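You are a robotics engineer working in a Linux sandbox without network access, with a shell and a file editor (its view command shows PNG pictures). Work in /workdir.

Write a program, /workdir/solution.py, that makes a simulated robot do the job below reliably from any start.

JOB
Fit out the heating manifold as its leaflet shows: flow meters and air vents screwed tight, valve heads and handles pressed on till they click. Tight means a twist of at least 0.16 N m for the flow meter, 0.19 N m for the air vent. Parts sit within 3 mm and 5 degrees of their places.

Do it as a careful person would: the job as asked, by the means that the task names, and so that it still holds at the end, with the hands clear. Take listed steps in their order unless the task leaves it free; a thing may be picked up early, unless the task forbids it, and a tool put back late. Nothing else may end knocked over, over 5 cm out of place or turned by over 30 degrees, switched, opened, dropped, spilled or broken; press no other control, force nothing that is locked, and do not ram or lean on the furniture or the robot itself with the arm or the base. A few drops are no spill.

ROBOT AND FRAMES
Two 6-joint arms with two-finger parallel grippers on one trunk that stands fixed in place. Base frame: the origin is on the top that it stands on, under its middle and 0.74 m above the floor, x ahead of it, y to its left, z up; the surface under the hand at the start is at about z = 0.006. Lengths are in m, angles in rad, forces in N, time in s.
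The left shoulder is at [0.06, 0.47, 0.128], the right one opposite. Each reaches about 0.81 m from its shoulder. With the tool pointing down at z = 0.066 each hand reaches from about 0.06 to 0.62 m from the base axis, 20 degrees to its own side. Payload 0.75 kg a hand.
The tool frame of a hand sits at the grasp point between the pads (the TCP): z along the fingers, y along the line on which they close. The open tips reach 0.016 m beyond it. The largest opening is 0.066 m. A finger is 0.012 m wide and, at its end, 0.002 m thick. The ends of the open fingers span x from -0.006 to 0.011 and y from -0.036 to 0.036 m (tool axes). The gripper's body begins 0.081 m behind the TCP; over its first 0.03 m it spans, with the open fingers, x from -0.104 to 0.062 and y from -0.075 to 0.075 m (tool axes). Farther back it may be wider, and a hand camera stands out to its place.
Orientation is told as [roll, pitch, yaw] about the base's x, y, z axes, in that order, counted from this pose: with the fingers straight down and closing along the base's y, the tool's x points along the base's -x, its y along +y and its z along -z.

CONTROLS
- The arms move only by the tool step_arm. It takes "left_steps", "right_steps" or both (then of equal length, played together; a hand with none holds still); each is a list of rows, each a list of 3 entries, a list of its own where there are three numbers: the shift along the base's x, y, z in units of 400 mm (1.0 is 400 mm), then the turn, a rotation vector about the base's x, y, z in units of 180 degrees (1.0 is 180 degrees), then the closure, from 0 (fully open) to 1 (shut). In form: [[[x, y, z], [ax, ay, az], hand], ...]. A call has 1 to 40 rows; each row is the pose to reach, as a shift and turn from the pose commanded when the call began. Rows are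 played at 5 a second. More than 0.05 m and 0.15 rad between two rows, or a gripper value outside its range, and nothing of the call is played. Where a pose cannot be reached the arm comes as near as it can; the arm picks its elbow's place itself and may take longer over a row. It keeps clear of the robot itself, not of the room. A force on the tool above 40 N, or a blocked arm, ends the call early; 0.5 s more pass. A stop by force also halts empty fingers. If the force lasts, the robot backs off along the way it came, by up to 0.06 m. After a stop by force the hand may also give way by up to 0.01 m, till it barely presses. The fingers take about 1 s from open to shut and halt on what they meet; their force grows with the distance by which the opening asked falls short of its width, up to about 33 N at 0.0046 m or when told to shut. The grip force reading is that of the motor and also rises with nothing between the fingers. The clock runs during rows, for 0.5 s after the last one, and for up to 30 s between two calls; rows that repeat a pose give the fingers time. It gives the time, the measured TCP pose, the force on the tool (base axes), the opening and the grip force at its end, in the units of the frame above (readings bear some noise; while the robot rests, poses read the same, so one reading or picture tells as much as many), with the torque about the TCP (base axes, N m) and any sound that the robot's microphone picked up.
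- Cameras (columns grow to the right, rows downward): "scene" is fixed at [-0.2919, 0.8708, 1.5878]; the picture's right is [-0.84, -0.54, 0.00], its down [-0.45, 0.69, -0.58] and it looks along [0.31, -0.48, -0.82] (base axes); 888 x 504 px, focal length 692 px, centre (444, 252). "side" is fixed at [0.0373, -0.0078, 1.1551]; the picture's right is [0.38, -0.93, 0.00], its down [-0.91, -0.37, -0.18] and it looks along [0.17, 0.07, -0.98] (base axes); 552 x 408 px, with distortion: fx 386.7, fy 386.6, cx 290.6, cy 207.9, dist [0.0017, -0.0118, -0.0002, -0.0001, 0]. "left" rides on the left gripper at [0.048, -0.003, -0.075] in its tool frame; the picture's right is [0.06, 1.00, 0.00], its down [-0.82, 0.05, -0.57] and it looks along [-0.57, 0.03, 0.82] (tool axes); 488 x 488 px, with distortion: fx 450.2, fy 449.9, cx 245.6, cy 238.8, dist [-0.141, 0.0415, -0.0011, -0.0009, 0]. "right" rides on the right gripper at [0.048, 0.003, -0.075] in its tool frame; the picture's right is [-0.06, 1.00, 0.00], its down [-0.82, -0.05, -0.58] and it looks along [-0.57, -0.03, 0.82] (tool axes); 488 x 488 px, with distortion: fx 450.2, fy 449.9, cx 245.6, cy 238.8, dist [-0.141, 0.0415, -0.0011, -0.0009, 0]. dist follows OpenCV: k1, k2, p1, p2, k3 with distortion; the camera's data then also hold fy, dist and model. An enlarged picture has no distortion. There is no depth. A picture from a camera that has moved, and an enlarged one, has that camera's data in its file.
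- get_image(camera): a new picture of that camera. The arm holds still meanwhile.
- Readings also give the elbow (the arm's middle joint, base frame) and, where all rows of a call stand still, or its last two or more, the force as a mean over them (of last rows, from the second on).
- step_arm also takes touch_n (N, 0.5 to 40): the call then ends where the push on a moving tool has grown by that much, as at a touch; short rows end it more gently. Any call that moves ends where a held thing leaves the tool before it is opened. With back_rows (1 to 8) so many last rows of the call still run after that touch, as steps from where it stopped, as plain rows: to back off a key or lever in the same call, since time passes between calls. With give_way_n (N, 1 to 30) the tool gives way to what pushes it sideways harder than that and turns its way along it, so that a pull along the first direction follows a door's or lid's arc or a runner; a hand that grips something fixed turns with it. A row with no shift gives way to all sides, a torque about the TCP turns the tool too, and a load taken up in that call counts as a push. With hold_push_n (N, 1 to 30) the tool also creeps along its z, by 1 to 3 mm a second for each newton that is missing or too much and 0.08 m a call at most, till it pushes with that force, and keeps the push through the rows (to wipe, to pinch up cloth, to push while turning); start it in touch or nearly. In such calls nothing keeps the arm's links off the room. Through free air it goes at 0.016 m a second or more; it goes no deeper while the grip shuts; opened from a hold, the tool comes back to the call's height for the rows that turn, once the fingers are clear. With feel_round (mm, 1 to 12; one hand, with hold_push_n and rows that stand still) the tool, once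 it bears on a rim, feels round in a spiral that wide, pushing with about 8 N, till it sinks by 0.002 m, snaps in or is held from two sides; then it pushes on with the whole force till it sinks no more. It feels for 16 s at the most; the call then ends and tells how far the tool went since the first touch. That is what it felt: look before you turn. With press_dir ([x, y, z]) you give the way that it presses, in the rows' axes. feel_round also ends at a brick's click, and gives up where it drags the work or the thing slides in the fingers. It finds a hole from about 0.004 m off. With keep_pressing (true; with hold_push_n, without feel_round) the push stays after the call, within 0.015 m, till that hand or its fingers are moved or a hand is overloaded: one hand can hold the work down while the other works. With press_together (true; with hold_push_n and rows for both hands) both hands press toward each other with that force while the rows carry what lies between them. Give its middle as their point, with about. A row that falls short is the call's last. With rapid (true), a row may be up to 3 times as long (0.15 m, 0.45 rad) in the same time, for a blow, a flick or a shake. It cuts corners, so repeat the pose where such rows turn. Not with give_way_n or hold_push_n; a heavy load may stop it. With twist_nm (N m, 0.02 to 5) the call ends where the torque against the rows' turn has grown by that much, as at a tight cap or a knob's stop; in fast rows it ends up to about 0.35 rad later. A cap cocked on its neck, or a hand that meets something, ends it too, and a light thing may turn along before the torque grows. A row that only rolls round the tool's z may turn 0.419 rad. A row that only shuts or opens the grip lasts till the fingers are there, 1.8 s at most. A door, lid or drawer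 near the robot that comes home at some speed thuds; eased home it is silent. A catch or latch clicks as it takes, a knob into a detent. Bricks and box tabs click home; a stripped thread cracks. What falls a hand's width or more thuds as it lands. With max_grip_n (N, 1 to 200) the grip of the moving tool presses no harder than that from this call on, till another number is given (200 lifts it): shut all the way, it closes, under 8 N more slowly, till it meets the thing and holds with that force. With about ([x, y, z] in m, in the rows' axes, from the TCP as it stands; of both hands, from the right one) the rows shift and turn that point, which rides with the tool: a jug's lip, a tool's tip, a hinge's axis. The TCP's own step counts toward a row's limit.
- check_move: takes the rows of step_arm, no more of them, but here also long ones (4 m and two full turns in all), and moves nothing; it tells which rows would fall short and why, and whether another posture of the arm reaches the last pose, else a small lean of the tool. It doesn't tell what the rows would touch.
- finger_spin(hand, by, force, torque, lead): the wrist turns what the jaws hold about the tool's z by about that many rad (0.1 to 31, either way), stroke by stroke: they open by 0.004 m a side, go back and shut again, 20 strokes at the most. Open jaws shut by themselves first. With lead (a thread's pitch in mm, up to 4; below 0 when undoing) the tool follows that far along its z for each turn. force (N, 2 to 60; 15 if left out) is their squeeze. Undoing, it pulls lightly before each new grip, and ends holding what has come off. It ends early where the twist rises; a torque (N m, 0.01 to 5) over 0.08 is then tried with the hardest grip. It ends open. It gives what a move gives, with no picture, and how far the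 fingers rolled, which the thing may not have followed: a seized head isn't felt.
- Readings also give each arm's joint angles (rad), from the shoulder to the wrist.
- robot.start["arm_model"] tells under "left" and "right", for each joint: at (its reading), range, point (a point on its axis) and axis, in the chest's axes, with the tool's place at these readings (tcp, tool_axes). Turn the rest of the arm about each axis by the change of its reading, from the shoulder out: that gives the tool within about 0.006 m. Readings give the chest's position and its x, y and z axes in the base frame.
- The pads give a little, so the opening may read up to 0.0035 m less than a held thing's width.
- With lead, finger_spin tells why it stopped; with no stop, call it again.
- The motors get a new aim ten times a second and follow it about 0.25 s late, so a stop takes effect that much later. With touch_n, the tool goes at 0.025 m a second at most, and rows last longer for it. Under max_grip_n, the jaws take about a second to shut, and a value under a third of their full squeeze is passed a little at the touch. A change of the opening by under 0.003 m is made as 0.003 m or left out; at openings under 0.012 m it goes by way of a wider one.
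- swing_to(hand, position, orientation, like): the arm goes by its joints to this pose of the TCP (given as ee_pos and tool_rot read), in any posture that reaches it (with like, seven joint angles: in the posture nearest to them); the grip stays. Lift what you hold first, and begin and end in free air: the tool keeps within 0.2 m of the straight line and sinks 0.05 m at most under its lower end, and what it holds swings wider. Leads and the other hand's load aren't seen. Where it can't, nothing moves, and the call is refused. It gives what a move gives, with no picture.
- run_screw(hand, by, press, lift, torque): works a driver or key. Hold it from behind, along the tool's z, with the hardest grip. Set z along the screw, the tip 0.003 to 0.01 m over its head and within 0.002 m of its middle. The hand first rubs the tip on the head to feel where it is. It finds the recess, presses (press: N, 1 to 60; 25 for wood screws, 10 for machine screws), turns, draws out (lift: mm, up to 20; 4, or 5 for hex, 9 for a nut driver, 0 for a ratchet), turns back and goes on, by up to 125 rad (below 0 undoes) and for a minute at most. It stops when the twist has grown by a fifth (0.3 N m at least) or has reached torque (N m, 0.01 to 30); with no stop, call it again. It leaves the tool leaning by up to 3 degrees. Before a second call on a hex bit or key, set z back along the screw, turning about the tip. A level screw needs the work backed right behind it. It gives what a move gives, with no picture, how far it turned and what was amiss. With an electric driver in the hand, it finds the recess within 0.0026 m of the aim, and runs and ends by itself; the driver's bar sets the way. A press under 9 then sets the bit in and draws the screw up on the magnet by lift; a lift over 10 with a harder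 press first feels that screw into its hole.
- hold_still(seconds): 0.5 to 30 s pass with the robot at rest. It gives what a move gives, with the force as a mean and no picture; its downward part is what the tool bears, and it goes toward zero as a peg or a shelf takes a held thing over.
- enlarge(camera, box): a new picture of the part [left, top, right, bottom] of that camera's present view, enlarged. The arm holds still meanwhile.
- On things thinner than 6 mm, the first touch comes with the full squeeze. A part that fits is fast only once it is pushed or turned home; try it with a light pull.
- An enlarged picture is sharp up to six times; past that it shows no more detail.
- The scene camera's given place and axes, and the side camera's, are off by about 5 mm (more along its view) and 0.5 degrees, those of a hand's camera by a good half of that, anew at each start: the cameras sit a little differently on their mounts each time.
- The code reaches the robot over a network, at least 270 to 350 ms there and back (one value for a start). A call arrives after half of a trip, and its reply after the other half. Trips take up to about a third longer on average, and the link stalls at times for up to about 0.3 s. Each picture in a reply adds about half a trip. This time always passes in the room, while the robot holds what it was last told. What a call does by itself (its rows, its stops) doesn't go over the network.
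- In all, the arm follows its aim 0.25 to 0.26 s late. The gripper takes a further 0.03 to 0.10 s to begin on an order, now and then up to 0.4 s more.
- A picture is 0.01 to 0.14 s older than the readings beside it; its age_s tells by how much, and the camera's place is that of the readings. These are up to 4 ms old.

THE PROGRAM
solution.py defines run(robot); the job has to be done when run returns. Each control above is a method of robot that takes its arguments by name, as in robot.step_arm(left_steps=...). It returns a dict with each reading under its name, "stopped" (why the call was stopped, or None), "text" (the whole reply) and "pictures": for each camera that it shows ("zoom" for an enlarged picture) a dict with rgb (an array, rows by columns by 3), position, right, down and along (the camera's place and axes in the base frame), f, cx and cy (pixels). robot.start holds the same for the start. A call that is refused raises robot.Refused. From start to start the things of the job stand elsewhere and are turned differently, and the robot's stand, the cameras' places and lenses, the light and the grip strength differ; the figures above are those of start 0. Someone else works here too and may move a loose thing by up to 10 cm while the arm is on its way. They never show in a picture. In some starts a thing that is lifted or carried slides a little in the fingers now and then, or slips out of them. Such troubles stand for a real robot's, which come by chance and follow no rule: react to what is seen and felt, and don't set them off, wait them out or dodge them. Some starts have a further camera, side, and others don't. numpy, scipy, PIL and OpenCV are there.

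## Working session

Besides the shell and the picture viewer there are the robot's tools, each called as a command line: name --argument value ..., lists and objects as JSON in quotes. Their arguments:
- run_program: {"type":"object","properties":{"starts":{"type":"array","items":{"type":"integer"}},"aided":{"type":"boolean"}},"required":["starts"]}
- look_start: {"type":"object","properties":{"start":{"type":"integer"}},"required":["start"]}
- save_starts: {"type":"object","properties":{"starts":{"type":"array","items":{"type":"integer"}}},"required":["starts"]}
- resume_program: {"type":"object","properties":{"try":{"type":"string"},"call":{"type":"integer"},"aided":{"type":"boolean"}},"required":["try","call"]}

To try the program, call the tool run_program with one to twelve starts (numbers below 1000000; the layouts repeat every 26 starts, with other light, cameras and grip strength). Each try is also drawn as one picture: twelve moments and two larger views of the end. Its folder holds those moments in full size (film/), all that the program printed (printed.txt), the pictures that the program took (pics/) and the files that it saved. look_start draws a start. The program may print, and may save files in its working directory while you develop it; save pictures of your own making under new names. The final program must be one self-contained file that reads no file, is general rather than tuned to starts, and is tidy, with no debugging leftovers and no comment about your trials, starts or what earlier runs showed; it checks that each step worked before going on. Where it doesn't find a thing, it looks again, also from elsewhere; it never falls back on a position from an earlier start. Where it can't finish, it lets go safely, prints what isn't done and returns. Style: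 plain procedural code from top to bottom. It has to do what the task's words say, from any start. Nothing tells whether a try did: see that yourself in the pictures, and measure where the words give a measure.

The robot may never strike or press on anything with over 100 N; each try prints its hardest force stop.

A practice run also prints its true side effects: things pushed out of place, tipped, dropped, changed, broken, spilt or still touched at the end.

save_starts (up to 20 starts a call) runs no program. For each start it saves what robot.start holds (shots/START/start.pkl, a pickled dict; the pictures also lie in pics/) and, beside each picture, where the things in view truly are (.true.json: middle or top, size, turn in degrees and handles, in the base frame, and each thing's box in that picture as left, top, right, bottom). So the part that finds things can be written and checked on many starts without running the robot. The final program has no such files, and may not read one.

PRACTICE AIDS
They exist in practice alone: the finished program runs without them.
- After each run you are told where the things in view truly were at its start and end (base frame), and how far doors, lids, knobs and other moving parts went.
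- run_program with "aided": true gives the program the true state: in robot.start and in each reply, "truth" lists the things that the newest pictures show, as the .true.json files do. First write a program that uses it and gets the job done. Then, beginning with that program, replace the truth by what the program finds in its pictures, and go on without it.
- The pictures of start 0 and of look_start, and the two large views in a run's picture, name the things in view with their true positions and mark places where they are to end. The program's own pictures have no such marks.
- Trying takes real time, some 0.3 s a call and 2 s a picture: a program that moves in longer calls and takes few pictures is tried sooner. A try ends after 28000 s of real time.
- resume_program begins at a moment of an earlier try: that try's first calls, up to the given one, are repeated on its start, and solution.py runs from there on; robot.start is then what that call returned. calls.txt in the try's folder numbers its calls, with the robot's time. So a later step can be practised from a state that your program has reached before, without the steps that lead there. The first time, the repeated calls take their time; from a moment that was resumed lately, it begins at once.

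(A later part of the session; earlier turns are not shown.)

```bash
cd /workdir && cat src/f_plan.py src/g_calib.py src/h_parts.py
```

```text
# ---------------------------------------------------------------- keeping clear

# The neighbouring job's things and the next bench, which are not to be touched.
NEIGHBOURS = [box((-0.067, 0.087), (-0.645, -0.407), (0, 0.027)), box((-0.15, -0.11), (-0.51, -0.425), (0, 0.027)),
              box((-0.16, 0.4), (-1.2, -0.55), (0, 0.06)), box((0.16, 0.4), (-1.0, -0.56), (0, 0.27)),
              box((-0.5, 0.6), (0.53, 1.2), (0, 0.17))]
LEAFLET_SLOPE = np.array([0.134, 0, 0.265])


def leaflet_solids():
    """The leaflet, from the middle of its lower front edge."""
    side = [(0, 0), (0.193, 0), LEAFLET_SLOPE[[0, 2]]]
    return [prism(side, 0.21, spin(np.pi / 2 * X), "white")]


def solids_of(parts):
    return [solid for part in parts for solid in placed(SHAPES[part.kind], part.pose)]


def part_solids(but=None):
    return solids_of(part for part in S.parts if part is not but)


def robot_solids():
    solids = [rod((0, 0, 0), (0, 0, 0.16), 0.06), rod((0, 0, 0.1), (0, 0, 0.8), 0.04)]
    for hand in HANDS:
        foot = shoulder(hand) * [1, 1, 0]
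        solids += [rod(foot, foot + 0.02 * Z, 0.112), rod(foot, foot + 0.16 * Z, 0.07)]
    return placed(solids, invert(S.manifold))


def fixtures(but=None):
    fitted = solids_of(seat for seat in S.seats if seat.state != "empty" and seat is not but)
    return MANIFOLD + fitted + NEIGHBOURS + placed(leaflet_solids(), S.leaflet) + robot_solids()


def obstacles(but=None):
    return fixtures(but) + part_solids(but)


def arm_balls(hand, joints, opening, load=np.zeros((0, 4))):
    """Centres (for each set of joints) and radii of balls that cover fingers, load, gripper and forearm."""
    arm = S.arms[hand]
    tool, elbow = linkage(hand, joints + arm.offsets)
    tool, elbow = arm.base @ tool, carry(arm.base, elbow)
    local = np.vstack([np.insert(finger_points(opening).reshape(-1, 3), 3, 0, 1), load, PALM])
    centres = local[:, :3] @ np.swapaxes(tool[:, :3, :3], 1, 2) + tool[:, None, :3, 3]
    wrist, along = centres[:, -1:], np.linspace(0.14, 1, 7)[:, None]
    return np.concatenate([centres, wrist + along * (elbow[:, None] - wrist)], 1), np.append(local[:, 3], [0.042] * 7)


def clearance(hand, joints, opening, solids, load=np.zeros((0, 4)), table=0.0, far=0.05):
    """For each set of joints, the least distance to the solids and the table (plus table), up to far."""
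    centres, radii = arm_balls(hand, joints, opening, load)
    gaps = np.minimum(centres[..., 2] - radii + table, far).min(1)
    groups = np.array_split(np.argsort(centres[0] @ (centres[0, -8] - centres[0, 0])), 8)
    spans = [(corners.min(0) - far, corners.max(0) + far) for corners in map(corners_of, solids)]
    for group in groups:
        points, size = centres[:, group], radii[group]
        lows, highs = (points - size[:, None]).min(1), (points + size[:, None]).max(1)
        overlaps = ((highs[:, None] > np.array(spans)[:, 0]) & (lows[:, None] < np.array(spans)[:, 1])).all(-1)
        for k in np.nonzero(overlaps.any(0))[0]:
            near = overlaps[:, k] & (gaps > -0.02)
            gaps[near] = np.minimum(gaps[near], (distance_to(solids[k], points[near]) - size).min(1))
    return gaps


def load_balls(hand):
    part = S.arms[hand].held
    return np.zeros((0, 4)) if part is None else part_balls(part.kind, part.grip)


def part_balls(kind, pose):
    points = carry(pose, np.vstack([corners_of(s)[::1 + 2 * (s.corners is None)] for s in SHAPES[kind]]))
    return np.insert(points, 3, 0, 1)


def between(a, b, step=0.05):
    return np.linspace(a, b, 2 + int(np.abs(b - a).max() / step))


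def raised(hand, joints, height, inward=0.0):
    """The same wrist angles, with the wrist higher and nearer to its shoulder."""
    pose = linkage(hand, joints)[0]
    wrist = pose[:3, 3] - HAND * pose[:3, 2] - shoulder(hand)
    reach = min(length(wrist[:2]) - inward, np.sqrt(max(0.585 ** 2 - (wrist[2] + height) ** 2, 0.01)))
    pose[:3, 3] += height * Z + unit(wrist * [1, 1, 0]) * (max(reach, 0.15) - length(wrist[:2]))
    return np.append(solve_linkage(hand, pose, 1)[:3], joints[3:])


def route(hand, start, goal, margin=0.03):
    """Joint waypoints from start to goal that keep clear of everything, or None."""
    solids, load, opening = obstacles(), load_balls(hand), grip_width(hand)
    ends = clearance(hand, np.array([start, goal]), opening, solids, load)
    for height, inward in product((0, 0.05, 0.1, 0.16, 0.24), (0, 0.1, 0.2)):
        stops = [start, raised(hand, start, height, inward), raised(hand, goal, height, inward), goal]
        path = np.vstack([between(a, b) for a, b in zip(stops, stops[1:])])
        tips = linkage(hand, path)[0][:, :3, 3]
        needed = np.minimum(margin, (ends[:, None] - 0.003 + 0.2 * length(tips - tips[[0, -1], None])).min(0))
        if (clearance(hand, path, opening, solids, load) > needed).all():
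            return path
    return None


def travel(hand, goal):
    """Take the arm through free air to these joint readings; gives whether it got there."""
    start = joints_now(hand)
    path = route(hand, start, goal)
    if path is None:
        note('no route', hand, start, goal)
        return False
    S.arms[hand].trim = np.zeros(6)
    return not follow(hand, path)["stopped"] and np.abs(joints_now(hand) - goal).max() < 0.15


def park(hand):
    return np.abs(joints_now(hand) - PARK).max() < 0.1 or travel(hand, PARK)


def arrive(hand, joints, opening):
    """Park the other arm, go there and have the fingers at this opening; gives whether that worked."""
    if opening < grip_width(hand) - 0.002:
        set_opening(hand, opening)
    if not (park(HANDS[hand == "left"]) and travel(hand, joints)):
        return False
    if opening > grip_width(hand) + 0.002:
        set_opening(hand, opening)
    return True


# ---------------------------------------------------------------- finding the manifold, gauging the arms

PARK = np.array([-0.3, -0.45, 1.6, 0, 1.7, -0.3])


def wake(robot):
    S.robot, S.last, S.arms, S.views, S.manifold = robot, robot.start, {}, [], None
    S.parts, S.heard, S.known_merits = [], [], {}  # the loose parts; the sounds so far
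    S.last_seen = np.zeros(3)  # where a part that is missing was last seen
    S.seats = [Record(kind=kind, pose=pose, state="empty") for kind in HOMES for pose in HOMES[kind]]
    for hand in HANDS:
        mount = invert(read_pose(hand, robot.start)) @ camera_pose(robot.start["pictures"][hand])
        S.arms[hand] = Record(base=np.eye(4), offsets=np.zeros(6), told_mount=mount, mount=mount, doubt=0.005,
                              closure=0.0, way=np.zeros(6), trim=np.zeros(6), held=None, sightings=[], bench_tints=[], errors=np.zeros(18))


def spot_manifold(camera):
    """The manifold's pose in the robot's frame as a fixed camera shows it, or None."""
    picture = call("get_image", camera=camera)["pictures"][camera]
    view = make_view(picture, camera_pose(picture))
    guesses = [frame(turn(yaw * Z), (x, y, 0))
               for x, y, yaw in product((0.28, 0.38), np.arange(-0.2, 0.31, 0.1), np.arange(-0.15, 0.16, 0.05))]
    fits = []
    for _, pose in slide_outline(view, MANIFOLD, guesses, 0.07 / view.pose[2, 3], 0.01, shrink=1)[:4]:
        start = frame(turn(turn_of(pose)[2] * Z), drop_onto(view, project(view, pose[:3, 3]), 0))
        fits.append(fit_outline([view], MANIFOLD, start, [0.02, 0.02, 1e-4, 0.01, 0.01, 0.05], (3, 2, 2), 0.006))
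    best = max(fits, key=lambda fit: fit.share, default=None)
    return best.pose if best and best.share > 0.5 else None


def arm_with(hand, errors):
    """Base, joint offsets and camera mount that go with a set of errors."""
    arm = S.arms[hand]
    return (invert(S.manifold) @ shift(errors[:3]) @ spin(errors[3:6], shoulder(hand)), errors[6:12],
            nudged(arm.told_mount, errors[12:], np.eye(3)))


def sight_manifold(view, span):
    """Note where the manifold truly lies in this view; gives whether it was made out."""
    start, eye, axis = np.eye(4), view.pose[:3, 3], view.pose[:3, 2]
    blockers = part_solids()
    if span:
        rolls = [spin(roll * axis, eye) for roll in np.arange(-int(span / 0.03), span / 0.03) * 0.02]
        start = (slide_outline(view, MANIFOLD, rolls, span, 0.005, blockers) or [(0, start)])[0][1]
    fit = fit_outline([view], MANIFOLD, start, [0.015] * 3 + [0.04] * 3, (10, 7, 5, 3, 2, 2), 0.004, blockers)
    note('sight', view.hand, round(fit.share, 2), fit.count, np.round(fit.pose[:3, 3] * 1000, 1), np.round(np.degrees(turn_of(fit.pose)), 2))
    if fit.share < 0.6 or fit.count < 250:
        return False
    spread = invert(fit.sureness) * 4 + np.diag([0.0003] * 3 + [0.002] * 3) ** 2
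    S.arms[view.hand].sightings.append((view.joints, invert(view.pose) @ fit.pose, np.linalg.cholesky(invert(spread)).T))
    return True


def gauge(hand):
    """Fit the arm's errors to all of its sightings of the manifold."""
    arm = S.arms[hand]
    joints, seen, weights = map(np.array, zip(*arm.sightings))
    doubt = np.array([0.02, 0.02, 0.004, 0.004, 0.004, 0.02, 0.002, 0.015, 0.015, 0.05, 0.05, 0.06] + [0.003] * 3 + [0.005] * 3)

    def misfit(scaled):
        base, offsets, mount = arm_with(hand, scaled * doubt)
        poses = base @ linkage(hand, joints + offsets)[0] @ mount @ seen
        return np.append(weights @ np.hstack([poses[:, :3, 3], turn_of(poses)])[..., None], scaled)

    result = least_squares(misfit, arm.errors / doubt, loss="soft_l1", f_scale=2)
    arm.errors = result.x * doubt
    arm.base, arm.offsets, arm.mount = arm_with(hand, arm.errors)
    return np.sqrt(np.mean(result.fun[:-18] ** 2))


def viewpoint(hand, target, distance, heading, tilt):
    """The tool pose from which the hand's camera sees target in the free part of its picture."""
    pose = pointing(np.zeros(3), heading, tilt)
    camera = pose @ S.arms[hand].mount
    return shift(target - carry(camera, distance * unit(np.array([0, -0.1, 1])))) @ pose


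def calibrate(hand):
    """Look at the manifold from many sides and fit the arm's errors; gives whether that worked."""
    arm = S.arms[hand]
    foot = carry(arm.base, shoulder(hand))
    poses = np.array([viewpoint(hand, np.array([0, y, 0.06]), distance, np.arctan2(y - foot[1], -foot[0]) + heading, tilt)
                      for y, distance, heading, tilt in product((-0.19, -0.1, 0, 0.09), (0.22, 0.3, 0.36),
                                                                np.linspace(-1.8, 1.8, 9), (-0.45, -0.1, 0.25))])
    joints = joints_for(hand, poses)
    joints = joints[reachable(joints) & (joints[:, 4] > 0.6) & (joints[:, 2] > 0.65) & (clearance(hand, joints, OPEN, obstacles(), far=0.06) > 0.055)]
    chosen = [joints[length((joints - np.median(joints, 0))).argmin()]]
    while len(chosen) < 16:
        chosen.append(joints[length((joints[:, None] - chosen) * [2, 1.5, 1.5, 1.5, 1.5, 0.7]).min(1).argmax()])
    for batch in (chosen[:9], chosen[9:]):
        while batch and len(arm.sightings) < 9:
            nearest = int(np.argmin(np.abs(np.array(batch) - joints_now(hand)).max(1))) if arm.sightings else 0
            if arrive(hand, batch.pop(nearest), OPEN):
                view = look(hand)
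                S.views.append(view)
                if sight_manifold(view, 0.2 if len(arm.sightings) < 3 else 0.06):
                    misfit = gauge(hand)
                    note('gauge', round(misfit, 2), np.round(arm.errors[:3] * 1000, 1), np.round(np.degrees(arm.errors[3:12]), 2), np.round(arm.errors[12:15] * 1000, 1), np.round(np.degrees(arm.errors[15:]), 2))
    arm.doubt = 0.0015
    for view in S.views:
        view.pose = tool_at(view.hand, view.joints) @ S.arms[view.hand].mount
    return len(arm.sightings) >= 6


# ---------------------------------------------------------------- making out the parts

# Mean and spread of log(red / green), log(blue / green) and log(green), each against the bench's.
TINTS = {"bench": ((0, 0, -0.1), (0.05, 0.06, 0.22)), "shadow": ((0, -0.03, -0.6), (0.07, 0.1, 0.35)),
         "wood": ((0.27, -0.3, 0.1), (0.08, 0.13, 0.5)), "brass": ((0.3, -0.95, -0.1), (0.12, 0.35, 0.5)),
         "red": ((1.1, -0.05, -0.7), (0.35, 0.15, 0.5)), "blue": ((-0.55, 0.55, -0.3), (0.25, 0.2, 0.4)),
         "white": ((0.03, 0.02, 0.5), (0.06, 0.08, 0.22)), "grey": ((0.02, 0.06, 0.25), (0.06, 0.08, 0.22)),
         "dark": ((0, 0, -0.9), (0.15, 0.2, 0.4)), "clear": ((0.05, 0.05, 0.1), (0.1, 0.1, 0.25))}
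KEY_TINT = {"flow meter": "red", "air vent": "brass", "valve head": "white", "red handle": "red", "blue handle": "blue"}
LYING_HEIGHT = {"flow meter": 0.013, "air vent": 0.0165, "valve head": 0.02, "red handle": 0.008, "blue handle": 0.008}


def spot_leaflet():
    """The leaflet's pose: where its white face stands out most from what lies round it."""
    up, t = unit(LEAFLET_SLOPE), np.linspace(0.02, 0.98, 24)[:, None]
    sides = [((t - 0.5) * 0.42 * Y, up), (t * LEAFLET_SLOPE / 2 - 0.21 * Y, Y), (t * LEAFLET_SLOPE / 2 + 0.21 * Y, -Y)]
    best = np.array([0.15, 0.03, 0])
    for step, counts in ((0.008, (12, 16, 3)), (0.002, (4, 4, 4))):
        tries = best + step * np.array(list(product(*(range(-n, n + 1) for n in counts)))) * [1, 1, 4]
        poses, score = frame(about(2, tries[:, 2]), tries * [1, 1, 0]), 0
        for view, sign in product(S.views, (1, -1)):
            points = np.vstack([edge + sign * (0.002 + step / 2) * inward for edge, inward in sides])
            pixels = project(view, points @ np.swapaxes(poses[:, :3, :3], 1, 2) + poses[:, None, :3, 3])
            white = np.where(is_free(view, pixels), sample(view.tone.min(2), pixels), np.nan)
            if sign < 0:
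                score = score + np.nansum(np.clip(inside - white, -0.1, 0.1), 1)
            inside = white
        best = tries[score.argmax()]
    return poses[score.argmax()]


def weigh_tints(view):
    """Add to the view, at half size, the odds of each pixel's showing each of the parts' tints."""
    cells, eye = S.cells[S.cells[:, 2] < 0.02] * [1, 1, 0], view.pose[:3, 3]
    rgb = cv2.resize(view.rgb.astype(np.float32), None, fx=0.5, fy=0.5, interpolation=cv2.INTER_AREA) + 6
    pixels = project(view, cells)
    pixels = pixels[is_free(view, pixels) & ~hidden(fixtures(), eye, cells)]
    samples = S.arms[view.hand].bench_tints
    if len(pixels) > 12:
        samples.append(np.log(np.median(sample(rgb, pixels[None] / 2)[0], 0)))
    bench = np.median(samples, 0) if samples else np.log([125, 123, 115])
    bench += samples[-1][1] - bench[1] if len(pixels) > 12 else 0
    r, g, b = np.moveaxis(np.log(rgb) - bench, -1, 0)
    tint = np.dstack([r - g, b - g, g]).astype(np.float32)
    chance = {name: (1 + (((tint - np.float32(mean)) / np.float32(spread)) ** 2).sum(2) / 8) ** -5.5 / np.prod(spread)
              for name, (mean, spread) in TINTS.items()}
    ground = 0.5 * chance["bench"] + 0.2 * chance["shadow"] + 0.3 * chance["wood"] + 0.1
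    view.open = (view.free & ~paint(view, [corners_of(s) for s in fixtures()[2:] if s.half], 2))[::2, ::2]
    view.odds = np.array([np.clip(np.log((chance[name] + 0.1) / ground), -2, 3) * view.open for name in TINTS], np.float16)


def drawn(view, solids):
    """Sample pixels (at half size) that the solids cover, the tint meant for each, and the area each stands for."""
    eye, corners = view.pose[:3, 3], np.vstack([corners_of(s) for s in solids])
    depth = (corners.mean(0) - eye) @ view.pose[:3, 2]
    stride = max(round(0.002 * view.f / max(depth, 0.05) / 2), 1)
    extent = np.clip(project(view, corners) / 2, 0, np.array(view.open.shape[::-1]) - 1).astype(int)
    pixels = np.stack(np.meshgrid(*map(np.arange, extent.min(0), extent.max(0), (stride, stride))), -1).reshape(-1, 2)
    entries = np.array([ray_entry(s, eye, rays_through(view, 2 * pixels + 0.5)) for s in solids])
    hit = np.isfinite(entries).any(0)
    tints = np.array([list(TINTS).index(s.colour) for s in solids])[entries.argmin(0)]
    return pixels[hit], tints[hit], (2 * stride * depth / view.f) ** 2


def likeness(view, kind, pose):
    """The odds summed over the area (cm2) where the part would show, and that area."""
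    pixels, tints, area = drawn(view, placed(SHAPES[kind], pose))
    u, v = pixels.T
    return np.array([view.odds[tints, v, u].sum(dtype=float), view.open[v, u].sum()]) * area * 1e4


def ground_under(point):
    return max([0.0] + [2 * s.half for s in MANIFOLD[:2] if distance_to(s, point * [1, 1, 0]) < 0.001])


def resting_poses(kind, point):
    """The ways in which the part may rest with its middle over point."""
    low, high = np.array([(p.min(), p.max()) for p in [np.vstack([corners_of(s) for s in SHAPES[kind]])[:, 2]]])[0]
    ground, handle = ground_under(point), "handle" in kind
    near_edge = min(abs(distance_to(s, point * [1, 1, 0] + s.half * Z)) for s in MANIFOLD[:2]) < 0.03
    ways = [(np.pi / 2 + lean, LYING_HEIGHT[kind] + abs(lean) * 0.015, 24) for lean in (0, -0.35, 0.35)[:1 + 2 * near_edge]]
    ways += [(0, -low, 24 if handle else 1), (np.pi, high, 24 if handle else 1)]
    return [frame(turn(yaw * Z) @ turn(tilt * X), (*point[:2], ground + height))
            for tilt, height, count in ways for yaw in np.arange(count) * 2 * np.pi / count]


def slide_tints(view, kind, pose, span=0.02):
    """Slide the part, keeping its height, to where the tints suit it best; gives the odds and the pose."""
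    pixels, tints, area = drawn(view, placed(SHAPES[kind], pose))
    steps = np.unique(np.round(np.linspace(-1, 1, 15) * span * view.f / length(pose[:3, 3] - view.pose[:3, 3]) / 2).astype(int))
    moves = np.array(list(product(steps, steps)))
    u, v = np.moveaxis(np.clip(pixels + moves[:, None], 0, np.array(view.open.shape[::-1]) - 1), -1, 0)
    odds = view.odds[tints, v, u].sum(1, dtype=float) * area * 1e4
    middle = drop_onto(view, project(view, pose[:3, 3]) + 2 * moves[odds.argmax()], pose[2, 3])
    return odds.max(), frame(pose[:3, :3], middle)


def blobs(view, tint):
    """Where patches of this tint lie that no known part accounts for, and their areas (cm2)."""
    known = paint(view, [corners_of(s) for s in part_solids()], 5)[::2, ::2]
    odds = view.odds[list(TINTS).index(tint)]
    mask = cv2.morphologyEx(((odds > 1.5) & ~known).astype(np.uint8), cv2.MORPH_OPEN, np.ones((3, 3)))
    _, _, stats, middles = cv2.connectedComponentsWithStats(mask)
    points = drop_onto(view, 2 * middles[1:] + 0.5, 0.018)
    areas = stats[1:, 4] * (2 * (points - view.pose[:3, 3]) @ view.pose[:3, 2] / view.f) ** 2 * 1e4
    return [(point, area) for point, area in zip(points, areas)
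            if 1.2 < area < 60 and length(S.cells - point).min() < 0.03]


def views_of(point, views, most=4):
    """The views that show the point best."""
    def worth(view):
        ring = project(view, point + 0.025 * np.vstack([np.eye(3), -np.eye(3), np.zeros(3)]))
        u, v = np.clip(ring / 2, 0, np.array(view.open.shape[::-1]) - 1).astype(int).T
        return view.open[v, u].mean() ** 2 / length(point - view.pose[:3, 3])
    return [view for view in sorted(views, key=worth)[::-1][:most] if worth(view) > 0.4]


def fit_part(kind, pose, views, reaches=(6, 4, 3, 2)):
    """Fit a part's pose to the views; adds how well its tints suit them."""
    doubt = [0.006, 0.006, 0.0015, 0.04, 0.04, 0.15]
    fit = fit_outline(views, SHAPES[kind], pose, doubt, reaches, 0.002, fixtures())
    odds, area = sum(likeness(view, kind, fit.pose) for view in views)
    fit.kind, fit.odds, fit.area = kind, odds / (area + 1), area
    fit.merit = odds / len(views) * fit.share
    return fit


def identify(point, tint, views):
    """The part that best accounts for a patch of tint at point."""
    views = views_of(point, views)
    if not views:
        return None
    fits = []
    for kind in (kind for kind in SHAPES if KEY_TINT[kind] == tint):
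        poses = [slide_tints(views[0], kind, pose, 0.03)[1] for pose in resting_poses(kind, point)]
        poses.sort(key=lambda pose: -sum(likeness(view, kind, pose)[0] for view in views))
        fits += [fit_part(kind, pose, views) for pose in poses[:5]]
    best = max(fits, key=lambda fit: fit.merit)
    return fit_part(best.kind, best.pose, views)


def convincing(fit):
    return fit.odds > 0.8 and fit.share > 0.3 and fit.area > 5


def strike_off(part):
    S.parts = [other for other in S.parts if other is not part]


def notice(views):
    """Add the loose parts that these new views show for the first time."""
    for view in views:
        weigh_tints(view)
    seeds = [(area / length(point - view.pose[:3, 3]), tint, point)
             for view in views for tint in set(KEY_TINT.values()) for point, area in blobs(view, tint)]
    tried = []
    for _, tint, point in sorted(seeds, key=lambda seed: -seed[0]):
        if all(distance_to(s, point) > 0.012 for s in part_solids()) and all(t != tint or length(p - point) > 0.015 for t, p in tried):
            tried.append((tint, point))
            fit = identify(point, tint, S.views)
            if fit and convincing(fit) and all(length(p.pose[:3, 3] - fit.pose[:3, 3]) > 0.018 for p in S.parts):
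                note('found', fit.kind, np.round(fit.pose[:3, 3] * 1000), np.round(fit.pose[:3, 2], 2), round(fit.odds, 2), round(fit.share, 2), round(fit.area))
                S.parts.append(Record(kind=fit.kind, pose=fit.pose, failures=0))
```

```bash
cd /workdir && cat src/i_survey.py src/j_grips.py
```

```text
# ---------------------------------------------------------------- looking over the bench

def bench_cells():
    """Points at a part's height all over the bench where a part may lie."""
    cells = np.array(list(product(np.arange(-0.34, 0.27, 0.02), np.arange(-0.44, 0.53, 0.02), [0.0])))
    cells[:, 2] = 0.018 + np.max([2 * s.half * (distance_to(s, cells) < 0.001) for s in MANIFOLD[:2]], 0)
    return cells[np.min([distance_to(s, cells) for s in fixtures()], 0) > 0.008]


def cells_shown(pose, cells, solids):
    """Which cells a hand's camera at this pose shows well, clear of its open fingers."""
    local = (cells - pose[:3, 3]) @ pose[:3, :3]
    u, v = np.abs(local[:, 0] / local[:, 2]), local[:, 1] / local[:, 2]
    shown = ((local[:, 2] > 0.1) & (length(local) < 0.52) & (np.abs(v) < 0.47)
             & ((u < 0.2 + 0.25 * np.maximum(v, 0)) | (v < -0.36) & (u < 0.45))
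             & (unit(pose[:3, 3] - cells)[:, 2] > 0.7))
    shown[shown] = ~hidden(solids, pose[:3, 3], cells[shown])
    return shown


def survey_stations(hand, cells):
    """Postures high over the bench, and the cells that each shows."""
    poses = []
    for swing_angle, reach, tilt, roll in product(np.linspace(-0.1, 1.28, 9), (0.2, 0.29, 0.38, 0.46), (-0.45, -0.1, 0.3),
                                                  (-2.8, -1.5, 0, 1.5, 2.8)):
        heading = SIDE[hand] * swing_angle
        wrist = shoulder(hand) + reach * turn(heading * Z) @ X + (0.43 - 0.3 * reach) * Z
        poses.append(pointing(wrist, heading, tilt) @ spin(roll * Z) @ shift(HAND * Z))
    joints = solve_linkage(hand, np.array(poses), 1)
    joints = joints[reachable(joints) & (joints[:, 2] > 0.6) & (clearance(hand, joints, OPEN, obstacles()) > 0.04)]
    solids = [s for s in obstacles() if max(s.radius, s.half) > 0.02]
    return joints, np.array([cells_shown(pose, cells, solids) for pose in tool_at(hand, joints) @ S.arms[hand].mount])


def look_from(hand, joints):
    """Go there and look; gives the view, or None."""
    if not arrive(hand, joints, OPEN):
        return None
    S.views.append(look(hand))
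    return S.views[-1]


def empty_seats(kind):
    return [seat for seat in S.seats if seat.kind == kind and seat.state == "empty"]


def all_found():
    return all(sum(part.kind == kind for part in S.parts) >= len(empty_seats(kind)) for kind in HOMES)


def survey():
    """Look over the bench, first where it has been seen least, till all loose parts are accounted for."""
    solids = obstacles()
    seen = sum((cells_shown(view.pose, S.cells, solids) for view in S.views), np.zeros(len(S.cells)))
    for hand, least in zip(HANDS[::-1] * 3, (25, 25, 4, 4, 1, 1)):
        if all_found():
            break
        joints, shown = survey_stations(hand, S.cells)
        own = np.where(carry(S.manifold, S.cells)[:, 1] * SIDE[hand] < 0.03, 1, 0.3)
        for _ in range(10):
            gain = shown @ (0.25 ** seen * own) / (1 + 0.1 * np.abs(joints - joints_now(hand)).max(1))
            best = gain.argmax()
            if gain[best] < least or all_found():
                break
            view = look_from(hand, joints[best])
            if view:
                notice([view])
                seen += shown[best]
            shown[best] = False


def stations_for(hand, target, distances=(0.19, 0.24), margin=0.025):
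    """Postures from which the hand's camera has a clear sight of target, and its directions from there."""
    poses = np.array([viewpoint(hand, target, distance, heading, tilt)
                      for distance, heading, tilt in product(distances, np.arange(-np.pi, np.pi, np.pi / 12), (-0.6, -0.3, 0, 0.3))])
    joints = joints_for(hand, poses)
    joints = joints[reachable(joints) & (joints[:, 2] > 0.55) & (joints[:, 4] > 0.5)]
    joints = joints[clearance(hand, joints, OPEN, obstacles()) > margin]
    eyes, solids = (tool_at(hand, joints) @ S.arms[hand].mount)[:, :3, 3], fixtures()
    round_about = target + 0.018 * np.array([X, -X, Y, -Y, Z])
    sight = np.array([1 - hidden(solids, eye, round_about).mean() for eye in eyes])
    return joints, unit(eyes - target), sight


def get_bearings():
    """Find the manifold, gauge both arms on it, and find the leaflet; gives whether all that worked."""
    for hand in HANDS:
        swing(hand, PARK)
    cameras = [camera for camera in ("scene", "side") if camera in S.robot.start["pictures"]] * 2
    S.manifold = next((pose for pose in map(spot_manifold, cameras) if pose is not None), None)
    if S.manifold is None:
        return False
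    S.leaflet = shift((0.09, 0.03, 0))  # as near as it can stand, till it has been seen
    for hand in HANDS:
        S.arms[hand].base = invert(S.manifold)
    for hand in HANDS:
        if not calibrate(hand):
            return False
        joints, directions, _ = stations_for(hand, np.array([0.07, 0.03 - 0.2 * SIDE[hand], 0.09]), (0.25, 0.3), 0.04)
        if len(joints):
            look_from(hand, joints[(directions @ unit(np.array([-0.6, 0, 0.8]))).argmax()])
    S.manifold[:3, 3] = np.mean([invert(S.arms[hand].base)[:3, 3] for hand in HANDS], 0)
    S.leaflet = spot_leaflet()
    note('leaflet', S.leaflet[:2, 3], turn_of(S.leaflet)[2])
    S.cells = bench_cells()
    return True


def find_parts():
    for view in S.views:
        weigh_tints(view)
    notice(S.views)
    survey()
    checkpoint('surveyed')


# ---------------------------------------------------------------- choosing grips

# The places where a part is gripped: its width there, how far above its middle that is, and the turn about its z
# from its x to the line on which the fingers close. The first is the one by which it is set on its seat.
HANDLE_SITES = [(0.016, -0.002, np.pi / 2), (0.056, 0.005, 0)]
SITES = {"flow meter": [(0.0266, -0.002, 0)], "air vent": [(0.032, 0.004, 0)], "valve head": [(0.04, 0.006, 0)],
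         "red handle": HANDLE_SITES, "blue handle": HANDLE_SITES}
# By how much a part stands above its home before it is screwed or pressed.
PERCH = {"flow meter": 0.006, "air vent": 0.006, "valve head": 0.004, "red handle": 0.001, "blue handle": 0.001}
PAD_X = 0.002  # the pads' middle in the tool frame
CIRCLE = np.arange(36) * np.pi / 18
SLANTS = np.radians(np.arange(0, 151, 7.5))
GOOD_PLAN = 2.6


def is_handle(kind):
    return kind.endswith("handle")


def opening_for(width, spare=0.016):
    return min(width + spare, OPEN)


def grip_pose(site, slant, flip, x=PAD_X, z=0.0):
    """The tool in the part's frame: slanted away from its top, holding the site at x, z of the pads."""
    return (frame(about(2, site[2]), site[1] * Z) @ frame(about(0, slant) @ DOWN @ about(2, (flip - 0.5) * np.pi))
            @ shift((-x, 0, -z)))


def turned_about_axis(kind, pose):
    """The poses in which the part looks the same."""
    if is_handle(kind):
        return pose @ frame(about(2, np.array([0, np.pi])))
    return axis_frame(pose[:3, 2], pose[:3, 3]) @ frame(about(2, CIRCLE))


def rate_paths(hand, paths, opening, solids, least=0.002):
    """For short paths of tool poses: how well the arm can follow each (below 0: not at all), and its joints."""
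    merits, postures = np.full(len(paths), -1.0), np.zeros((*paths.shape[:2], 6))
    for bend in (1, -1):
        joints = joints_for(hand, paths, bend)
        able = np.nonzero(reachable(joints).all(1) & (np.abs(np.diff(joints, axis=1)).max((1, 2)) < 0.6))[0]
        if len(able):
            joints = joints[able]
            gaps = clearance(hand, joints.reshape(-1, 6), opening, solids, table=0.008, far=0.01).reshape(len(able), -1).min(1)
            room = np.minimum(joints - JOINT_LOW, JOINT_HIGH - joints).min(1) / JOINT_ROOM
            merit = (np.where(gaps > least, 1 + 100 * gaps, -9) - 0.04 * np.abs(joints[:, 0, 3])
                     - np.maximum(0.6 - np.abs(joints[..., 4]).min(1), 0) - 0.4 * np.maximum(1 - room.min(1), 0))
            better = merit > merits[able]
            merits[able[better]], postures[able[better]] = merit[better], joints[better]
    return merits, postures


def pad_point(site, tool, ground):
    """Where on the pads (x, z) a part on the ground has to be held for the fingertips to keep off the ground."""
    tips = np.array([(x, side * opening_for(site[0]) / 2, FINGER[0, 0]) for x in FINGER[0, 1:3] for side in (-1, 1)])
    toward = unit(np.array([-0.7 * tool[2, 0], 0, 1 - 0.7 * tool[2, 2]]))
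    depth = max((ground + 0.003 - carry(tool, tips)[:, 2].min()) / -(tool[2, :3] @ toward), 0.002)
    return tuple(np.round(PAD_X * X + np.ceil(depth / 0.002 - 0.3) * 0.002 * toward, 3)[[0, 2]])


def approaches(tools):
    return np.stack([tools @ shift(-back * Z) for back in (0.055, 0.025, 0)], 1)


def ways_to_pick(hand, part, site, solids):
    """For each grip (site, slant, flip, x, z) that can be taken on the part, the best way to take it."""
    ground, twins, styles, tools = ground_under(part.pose[:3, 3]), turned_about_axis(part.kind, part.pose), [], []
    for slant, flip in product(SLANTS, (0, 1)):
        for tool in twins @ grip_pose(site, slant, flip):
            if tool[2, 2] < -0.45 and abs(tool[2, 1]) < 0.4:
                x, z = pad_point(site, tool, ground)
                if z < 0.0135:
                    styles.append((site, slant, flip, x, z))
                    tools.append(tool @ shift((PAD_X - x, 0, -z)))
    if not tools:
        return {}
    tools, depths = np.array(tools), np.array([style[4] for style in styles])
    merits, postures = rate_paths(hand, approaches(tools), opening_for(site[0]), solids)
    merits = np.where(merits > 0, np.maximum(merits - 0.8 * np.abs(tools[:, 2, 1]) - 15 * depths, 0.01), -1)
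    ranked = {styles[i][:3]: i for i in np.argsort(merits) if merits[i] > 0}
    return {styles[i]: Record(merit=merits[i], joints=postures[i], tool=tools[i], opening=opening_for(site[0]), width=site[0])
            for i in ranked.values()}


def pinches(part):
    """All tool poses from which the fingertips would get some hold of the part: pose, opening, width and worth."""
    middle, floor = part.pose[:3, 3], ground_under(part.pose[:3, 3]) + 0.003
    cloud, found = surface_of(placed(SHAPES[part.kind], part.pose)) - middle, []
    places = np.array(list(product(np.arange(-0.024, 0.025, 0.002), np.arange(-0.016, 0.015, 0.003))))
    for heading, lean in product(CIRCLE[:18], (0, -0.12, 0.12, -0.3, 0.3, -0.55, 0.55, -0.8, 0.8)):
        rot = pointing(middle, heading, lean)[:3, :3]
        local = cloud @ rot
        x, beyond = np.abs(local[:, 0] - places[:, :1]), local[:, 2] - places[:, 1:]
        inset = np.minimum(-beyond, 0.005 - 0.27 * beyond - x)
        sides = [[np.where(inset > least, side * local[:, 1], -1) for least in (-0.002, 0, 0.003)] for side in (-1, 1)]
        (left, right), touches = np.array(sides).max(-1), np.array(sides)[:, 2].argmax(-1)
        width, span = left[1] + right[1], left[0] + right[0]
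        skew = length((local[touches[0]] - local[touches[1]])[:, ::2]) / np.maximum(width, 0.001)
        worth = (-150 * (width - left[2] - right[2]) - 0.5 * np.maximum(skew - 0.25, 0) - 15 * np.abs(places[:, 0])
                 - 0.4 * abs(lean) - 10 * np.maximum(0.004 - places[:, 1], 0))
        tips = middle + np.column_stack([places[:, 0], (right[0] - left[0]) / 2, places[:, 1]]) @ rot.T
        for i in np.nonzero((worth > -0.8) & (width > 0.005) & (span < 0.06) & (tips[:, 2] - 0.007 * abs(lean) > floor))[0]:
            for flip in (0, np.pi):
                tool = frame(rot @ about(2, flip), tips[i]) @ shift((-PAD_X, 0, -FINGER[0, 0]))
                found.append((tool, min(np.ceil(span[i] / 0.004 + 1.5) * 0.004, OPEN), width[i], worth[i]))
    return found


def way_to_pinch(part):
    """For a part that allows no side grip: the hand and the best way to get any hold of it, or None."""
    found, solids, ways = pinches(part), obstacles(part), []
    for hand, opening in product(HANDS, {pinch[1] for pinch in found}):
        tools, _, widths, worths = map(np.array, zip(*[pinch for pinch in found if pinch[1] == opening]))
        merits, postures = rate_paths(hand, approaches(tools), opening, solids, 0.0005)
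        merits = np.where(merits > 0, 1 + merits + worths + 0.25 * np.random.default_rng(part.failures).random(len(tools)) * min(part.failures, 2), -1)
        best = merits.argmax()
        ways.append((hand, Record(merit=merits[best], joints=postures[best], tool=tools[best], opening=opening, width=widths[best])))
    return max((way for way in ways if way[1].merit > 0), key=lambda way: way[1].merit, default=None)


def rate_puts(hand, width, tools):
    """For each tool pose: how well a held part can be lowered to it and left there, and the joints on the way."""
    paths = np.stack([shift(0.045 * Z) @ tools, shift(0.02 * Z) @ tools, tools, tools @ shift(-0.04 * Z)], 1)
    return rate_paths(hand, paths, opening_for(width, 0.01), obstacles())


def next_seats(kind):
    """The empty seats that leave no gap between fitted parts, where the fingers would lack room."""
    row = [seat for seat in S.seats if seat.kind == kind]
    filled = [i for i, seat in enumerate(row) if seat.state != "empty"]
    return [seat for i, seat in enumerate(row) if seat.state == "empty" and (not filled or {i - 1, i + 1} & set(filled))]


def way_to_seat(hand, kind, grip):
    """The best way to set a part (grip: its pose in the tool frame) on one of the next seats, or None."""
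    if grip[2, 2] > 0.05 or (abs(grip[1, 1]) < 0.97 if is_handle(kind) else abs(grip[1, 2]) > 0.2):
        return None
    seats, poses = zip(*[(seat, pose) for seat in next_seats(kind) for pose in turned_about_axis(kind, seat.pose)])
    tools = shift(PERCH[kind] * Z) @ np.array(poses) @ invert(grip)
    merits, postures = rate_puts(hand, SITES[kind][0][0], tools)
    best = merits.argmax()
    merit = merits[best] - 0.6 * max(grip[2, 2] + 0.6, 0)
    return Record(merit=merit, joints=postures[best], tool=tools[best], seat=seats[best]) if merits[best] > 0 else None


def seat_merit(hand, kind, style):
    """How well a grip serves to set the part on a seat; remembered until the seats change."""
    key = (hand, kind, style, tuple(seat.state == "empty" for seat in S.seats))
    if key not in S.known_merits:
        way = way_to_seat(hand, kind, invert(grip_pose(*style)))
        S.known_merits[key] = way.merit if way else -9
    return S.known_merits[key]


def onward_merits(poses, site, slants, gain):
    """How well a part is taken from each pose on the bench; gain(hand, style) tells what a grip is good for."""
    best = np.zeros(len(poses))
    for hand, slant, flip in product(HANDS, slants, (0, 1)):
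        style = (site, slant, flip, *pad_point(site, poses[0] @ grip_pose(site, slant, flip), 0))
        if style[4] < 0.0135 and gain(hand, style) > 0:
            merits = rate_paths(hand, approaches(poses @ grip_pose(*style)), opening_for(site[0]), obstacles())[0]
            best = np.maximum(best, (merits > 0) * (merits + gain(hand, style)))
    best = best.reshape(-1, 12)
    return (0.8 * best + 0.1 * np.roll(best, 1, 1) + 0.1 * np.roll(best, -1, 1)).ravel()


def lay_bys(kind):
    """Poses in which a part may be left on the free bench, and how well it goes on to a seat from each."""
    def seating(hand, style):
        return seat_merit(hand, kind, style)

    spots = np.array(list(product(np.arange(-0.22, -0.04, 0.035), np.arange(-0.33, 0.4, 0.05), [LYING_HEIGHT[kind]])))
    spots = spots[np.min([distance_to(s, spots) for s in obstacles()], 0) > 0.05]
    lying = np.array([frame(about(2, yaw) @ about(0, -np.pi / 2), spot) for spot in spots for yaw in CIRCLE[::3]])
    if not is_handle(kind):
        return lying, onward_merits(lying, SITES[kind][0], SLANTS[5:12:2], seating)
    # A handle can be had by its flat sides only once it stands, and stood up only from a steep grip on its wing tips.
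    standing = shift((0.013 - LYING_HEIGHT[kind]) * Z) @ lying @ spin(np.pi / 2 * X)
    return np.concatenate([lying, standing]), np.append(onward_merits(lying, HANDLE_SITES[1], SLANTS[5:7], lambda *_: 0.5),
                                                        onward_merits(standing, HANDLE_SITES[0], SLANTS[:3], seating))


def way_to_lay_by(hand, kind, grip, width, places):
    """The best way to leave a held part on the bench so that it can be taken anew, or None."""
    poses, onward = places
    twins = turned_about_axis(kind, grip)
    tools = poses @ invert(twins[twins[:, 2, 1].argmax()])
    merits, postures = rate_puts(hand, width, tools)
    merits = np.where(merits > 0, merits + onward + 0.3 - 0.5 * length(tools[:, :3, 3]), -1)
    best = merits.argmax()
    return Record(merit=merits[best], joints=postures[best], tool=tools[best], pose=poses[best]) if merits[best] > 0 else None


def choose_pick(parts, direct=True):
    """Which of these parts (all of one kind) to take next, the hand and the way, or None.

    Best is a grip that also serves to set the part on a seat; else one with which it can be laid by.
    """
    kind = parts[0].kind
    picks = [(part, hand, style, way) for part, hand, site in product(parts, HANDS, SITES[kind])
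             for style, way in ways_to_pick(hand, part, site, obstacles(part)).items()]
    ease = np.array([way.merit - 0.3 * part.failures for part, _, _, way in picks])
    if not picks or ease.max() < 0.5:
        for part in sorted(parts, key=lambda part: part.failures):
            pinch = way_to_pinch(part)
            if pinch:
                note('pinch', kind, np.round(part.pose[:3, 3] * 1000), pinch[0], round(pinch[1].merit, 2), np.round(pinch[1].tool[:3, 3] * 1000), np.round(pinch[1].tool[:3, 1:3].T.ravel(), 2), round(pinch[1].width, 3), round(pinch[1].opening, 3))
                return (part, *pinch)
    if not picks:
        return None
    merits = ease + [seat_merit(hand, kind, style) if direct else -9 for _, hand, style, _ in picks]
    if merits.max() < GOOD_PLAN:
        places = lay_bys(kind)
        for i in np.argsort(-ease)[:40]:
            _, hand, style, way = picks[i]
            detour = way_to_lay_by(hand, kind, invert(grip_pose(*style)), way.width, places)
            if detour:
                merits[i] = max(merits[i], ease[i] + detour.merit - 5.2)
    part, hand, style, way = picks[merits.argmax()]
    note('choose', kind, np.round(part.pose[:3, 3] * 1000), np.round(part.pose[:3, 2], 2), hand, style[0][0], np.round(style[1:], 3), 'pick', round(way.merit, 2), 'seat', round(seat_merit(hand, kind, style), 2), 'total', round(max(merits), 2), len(picks))
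    return part, hand, way
```

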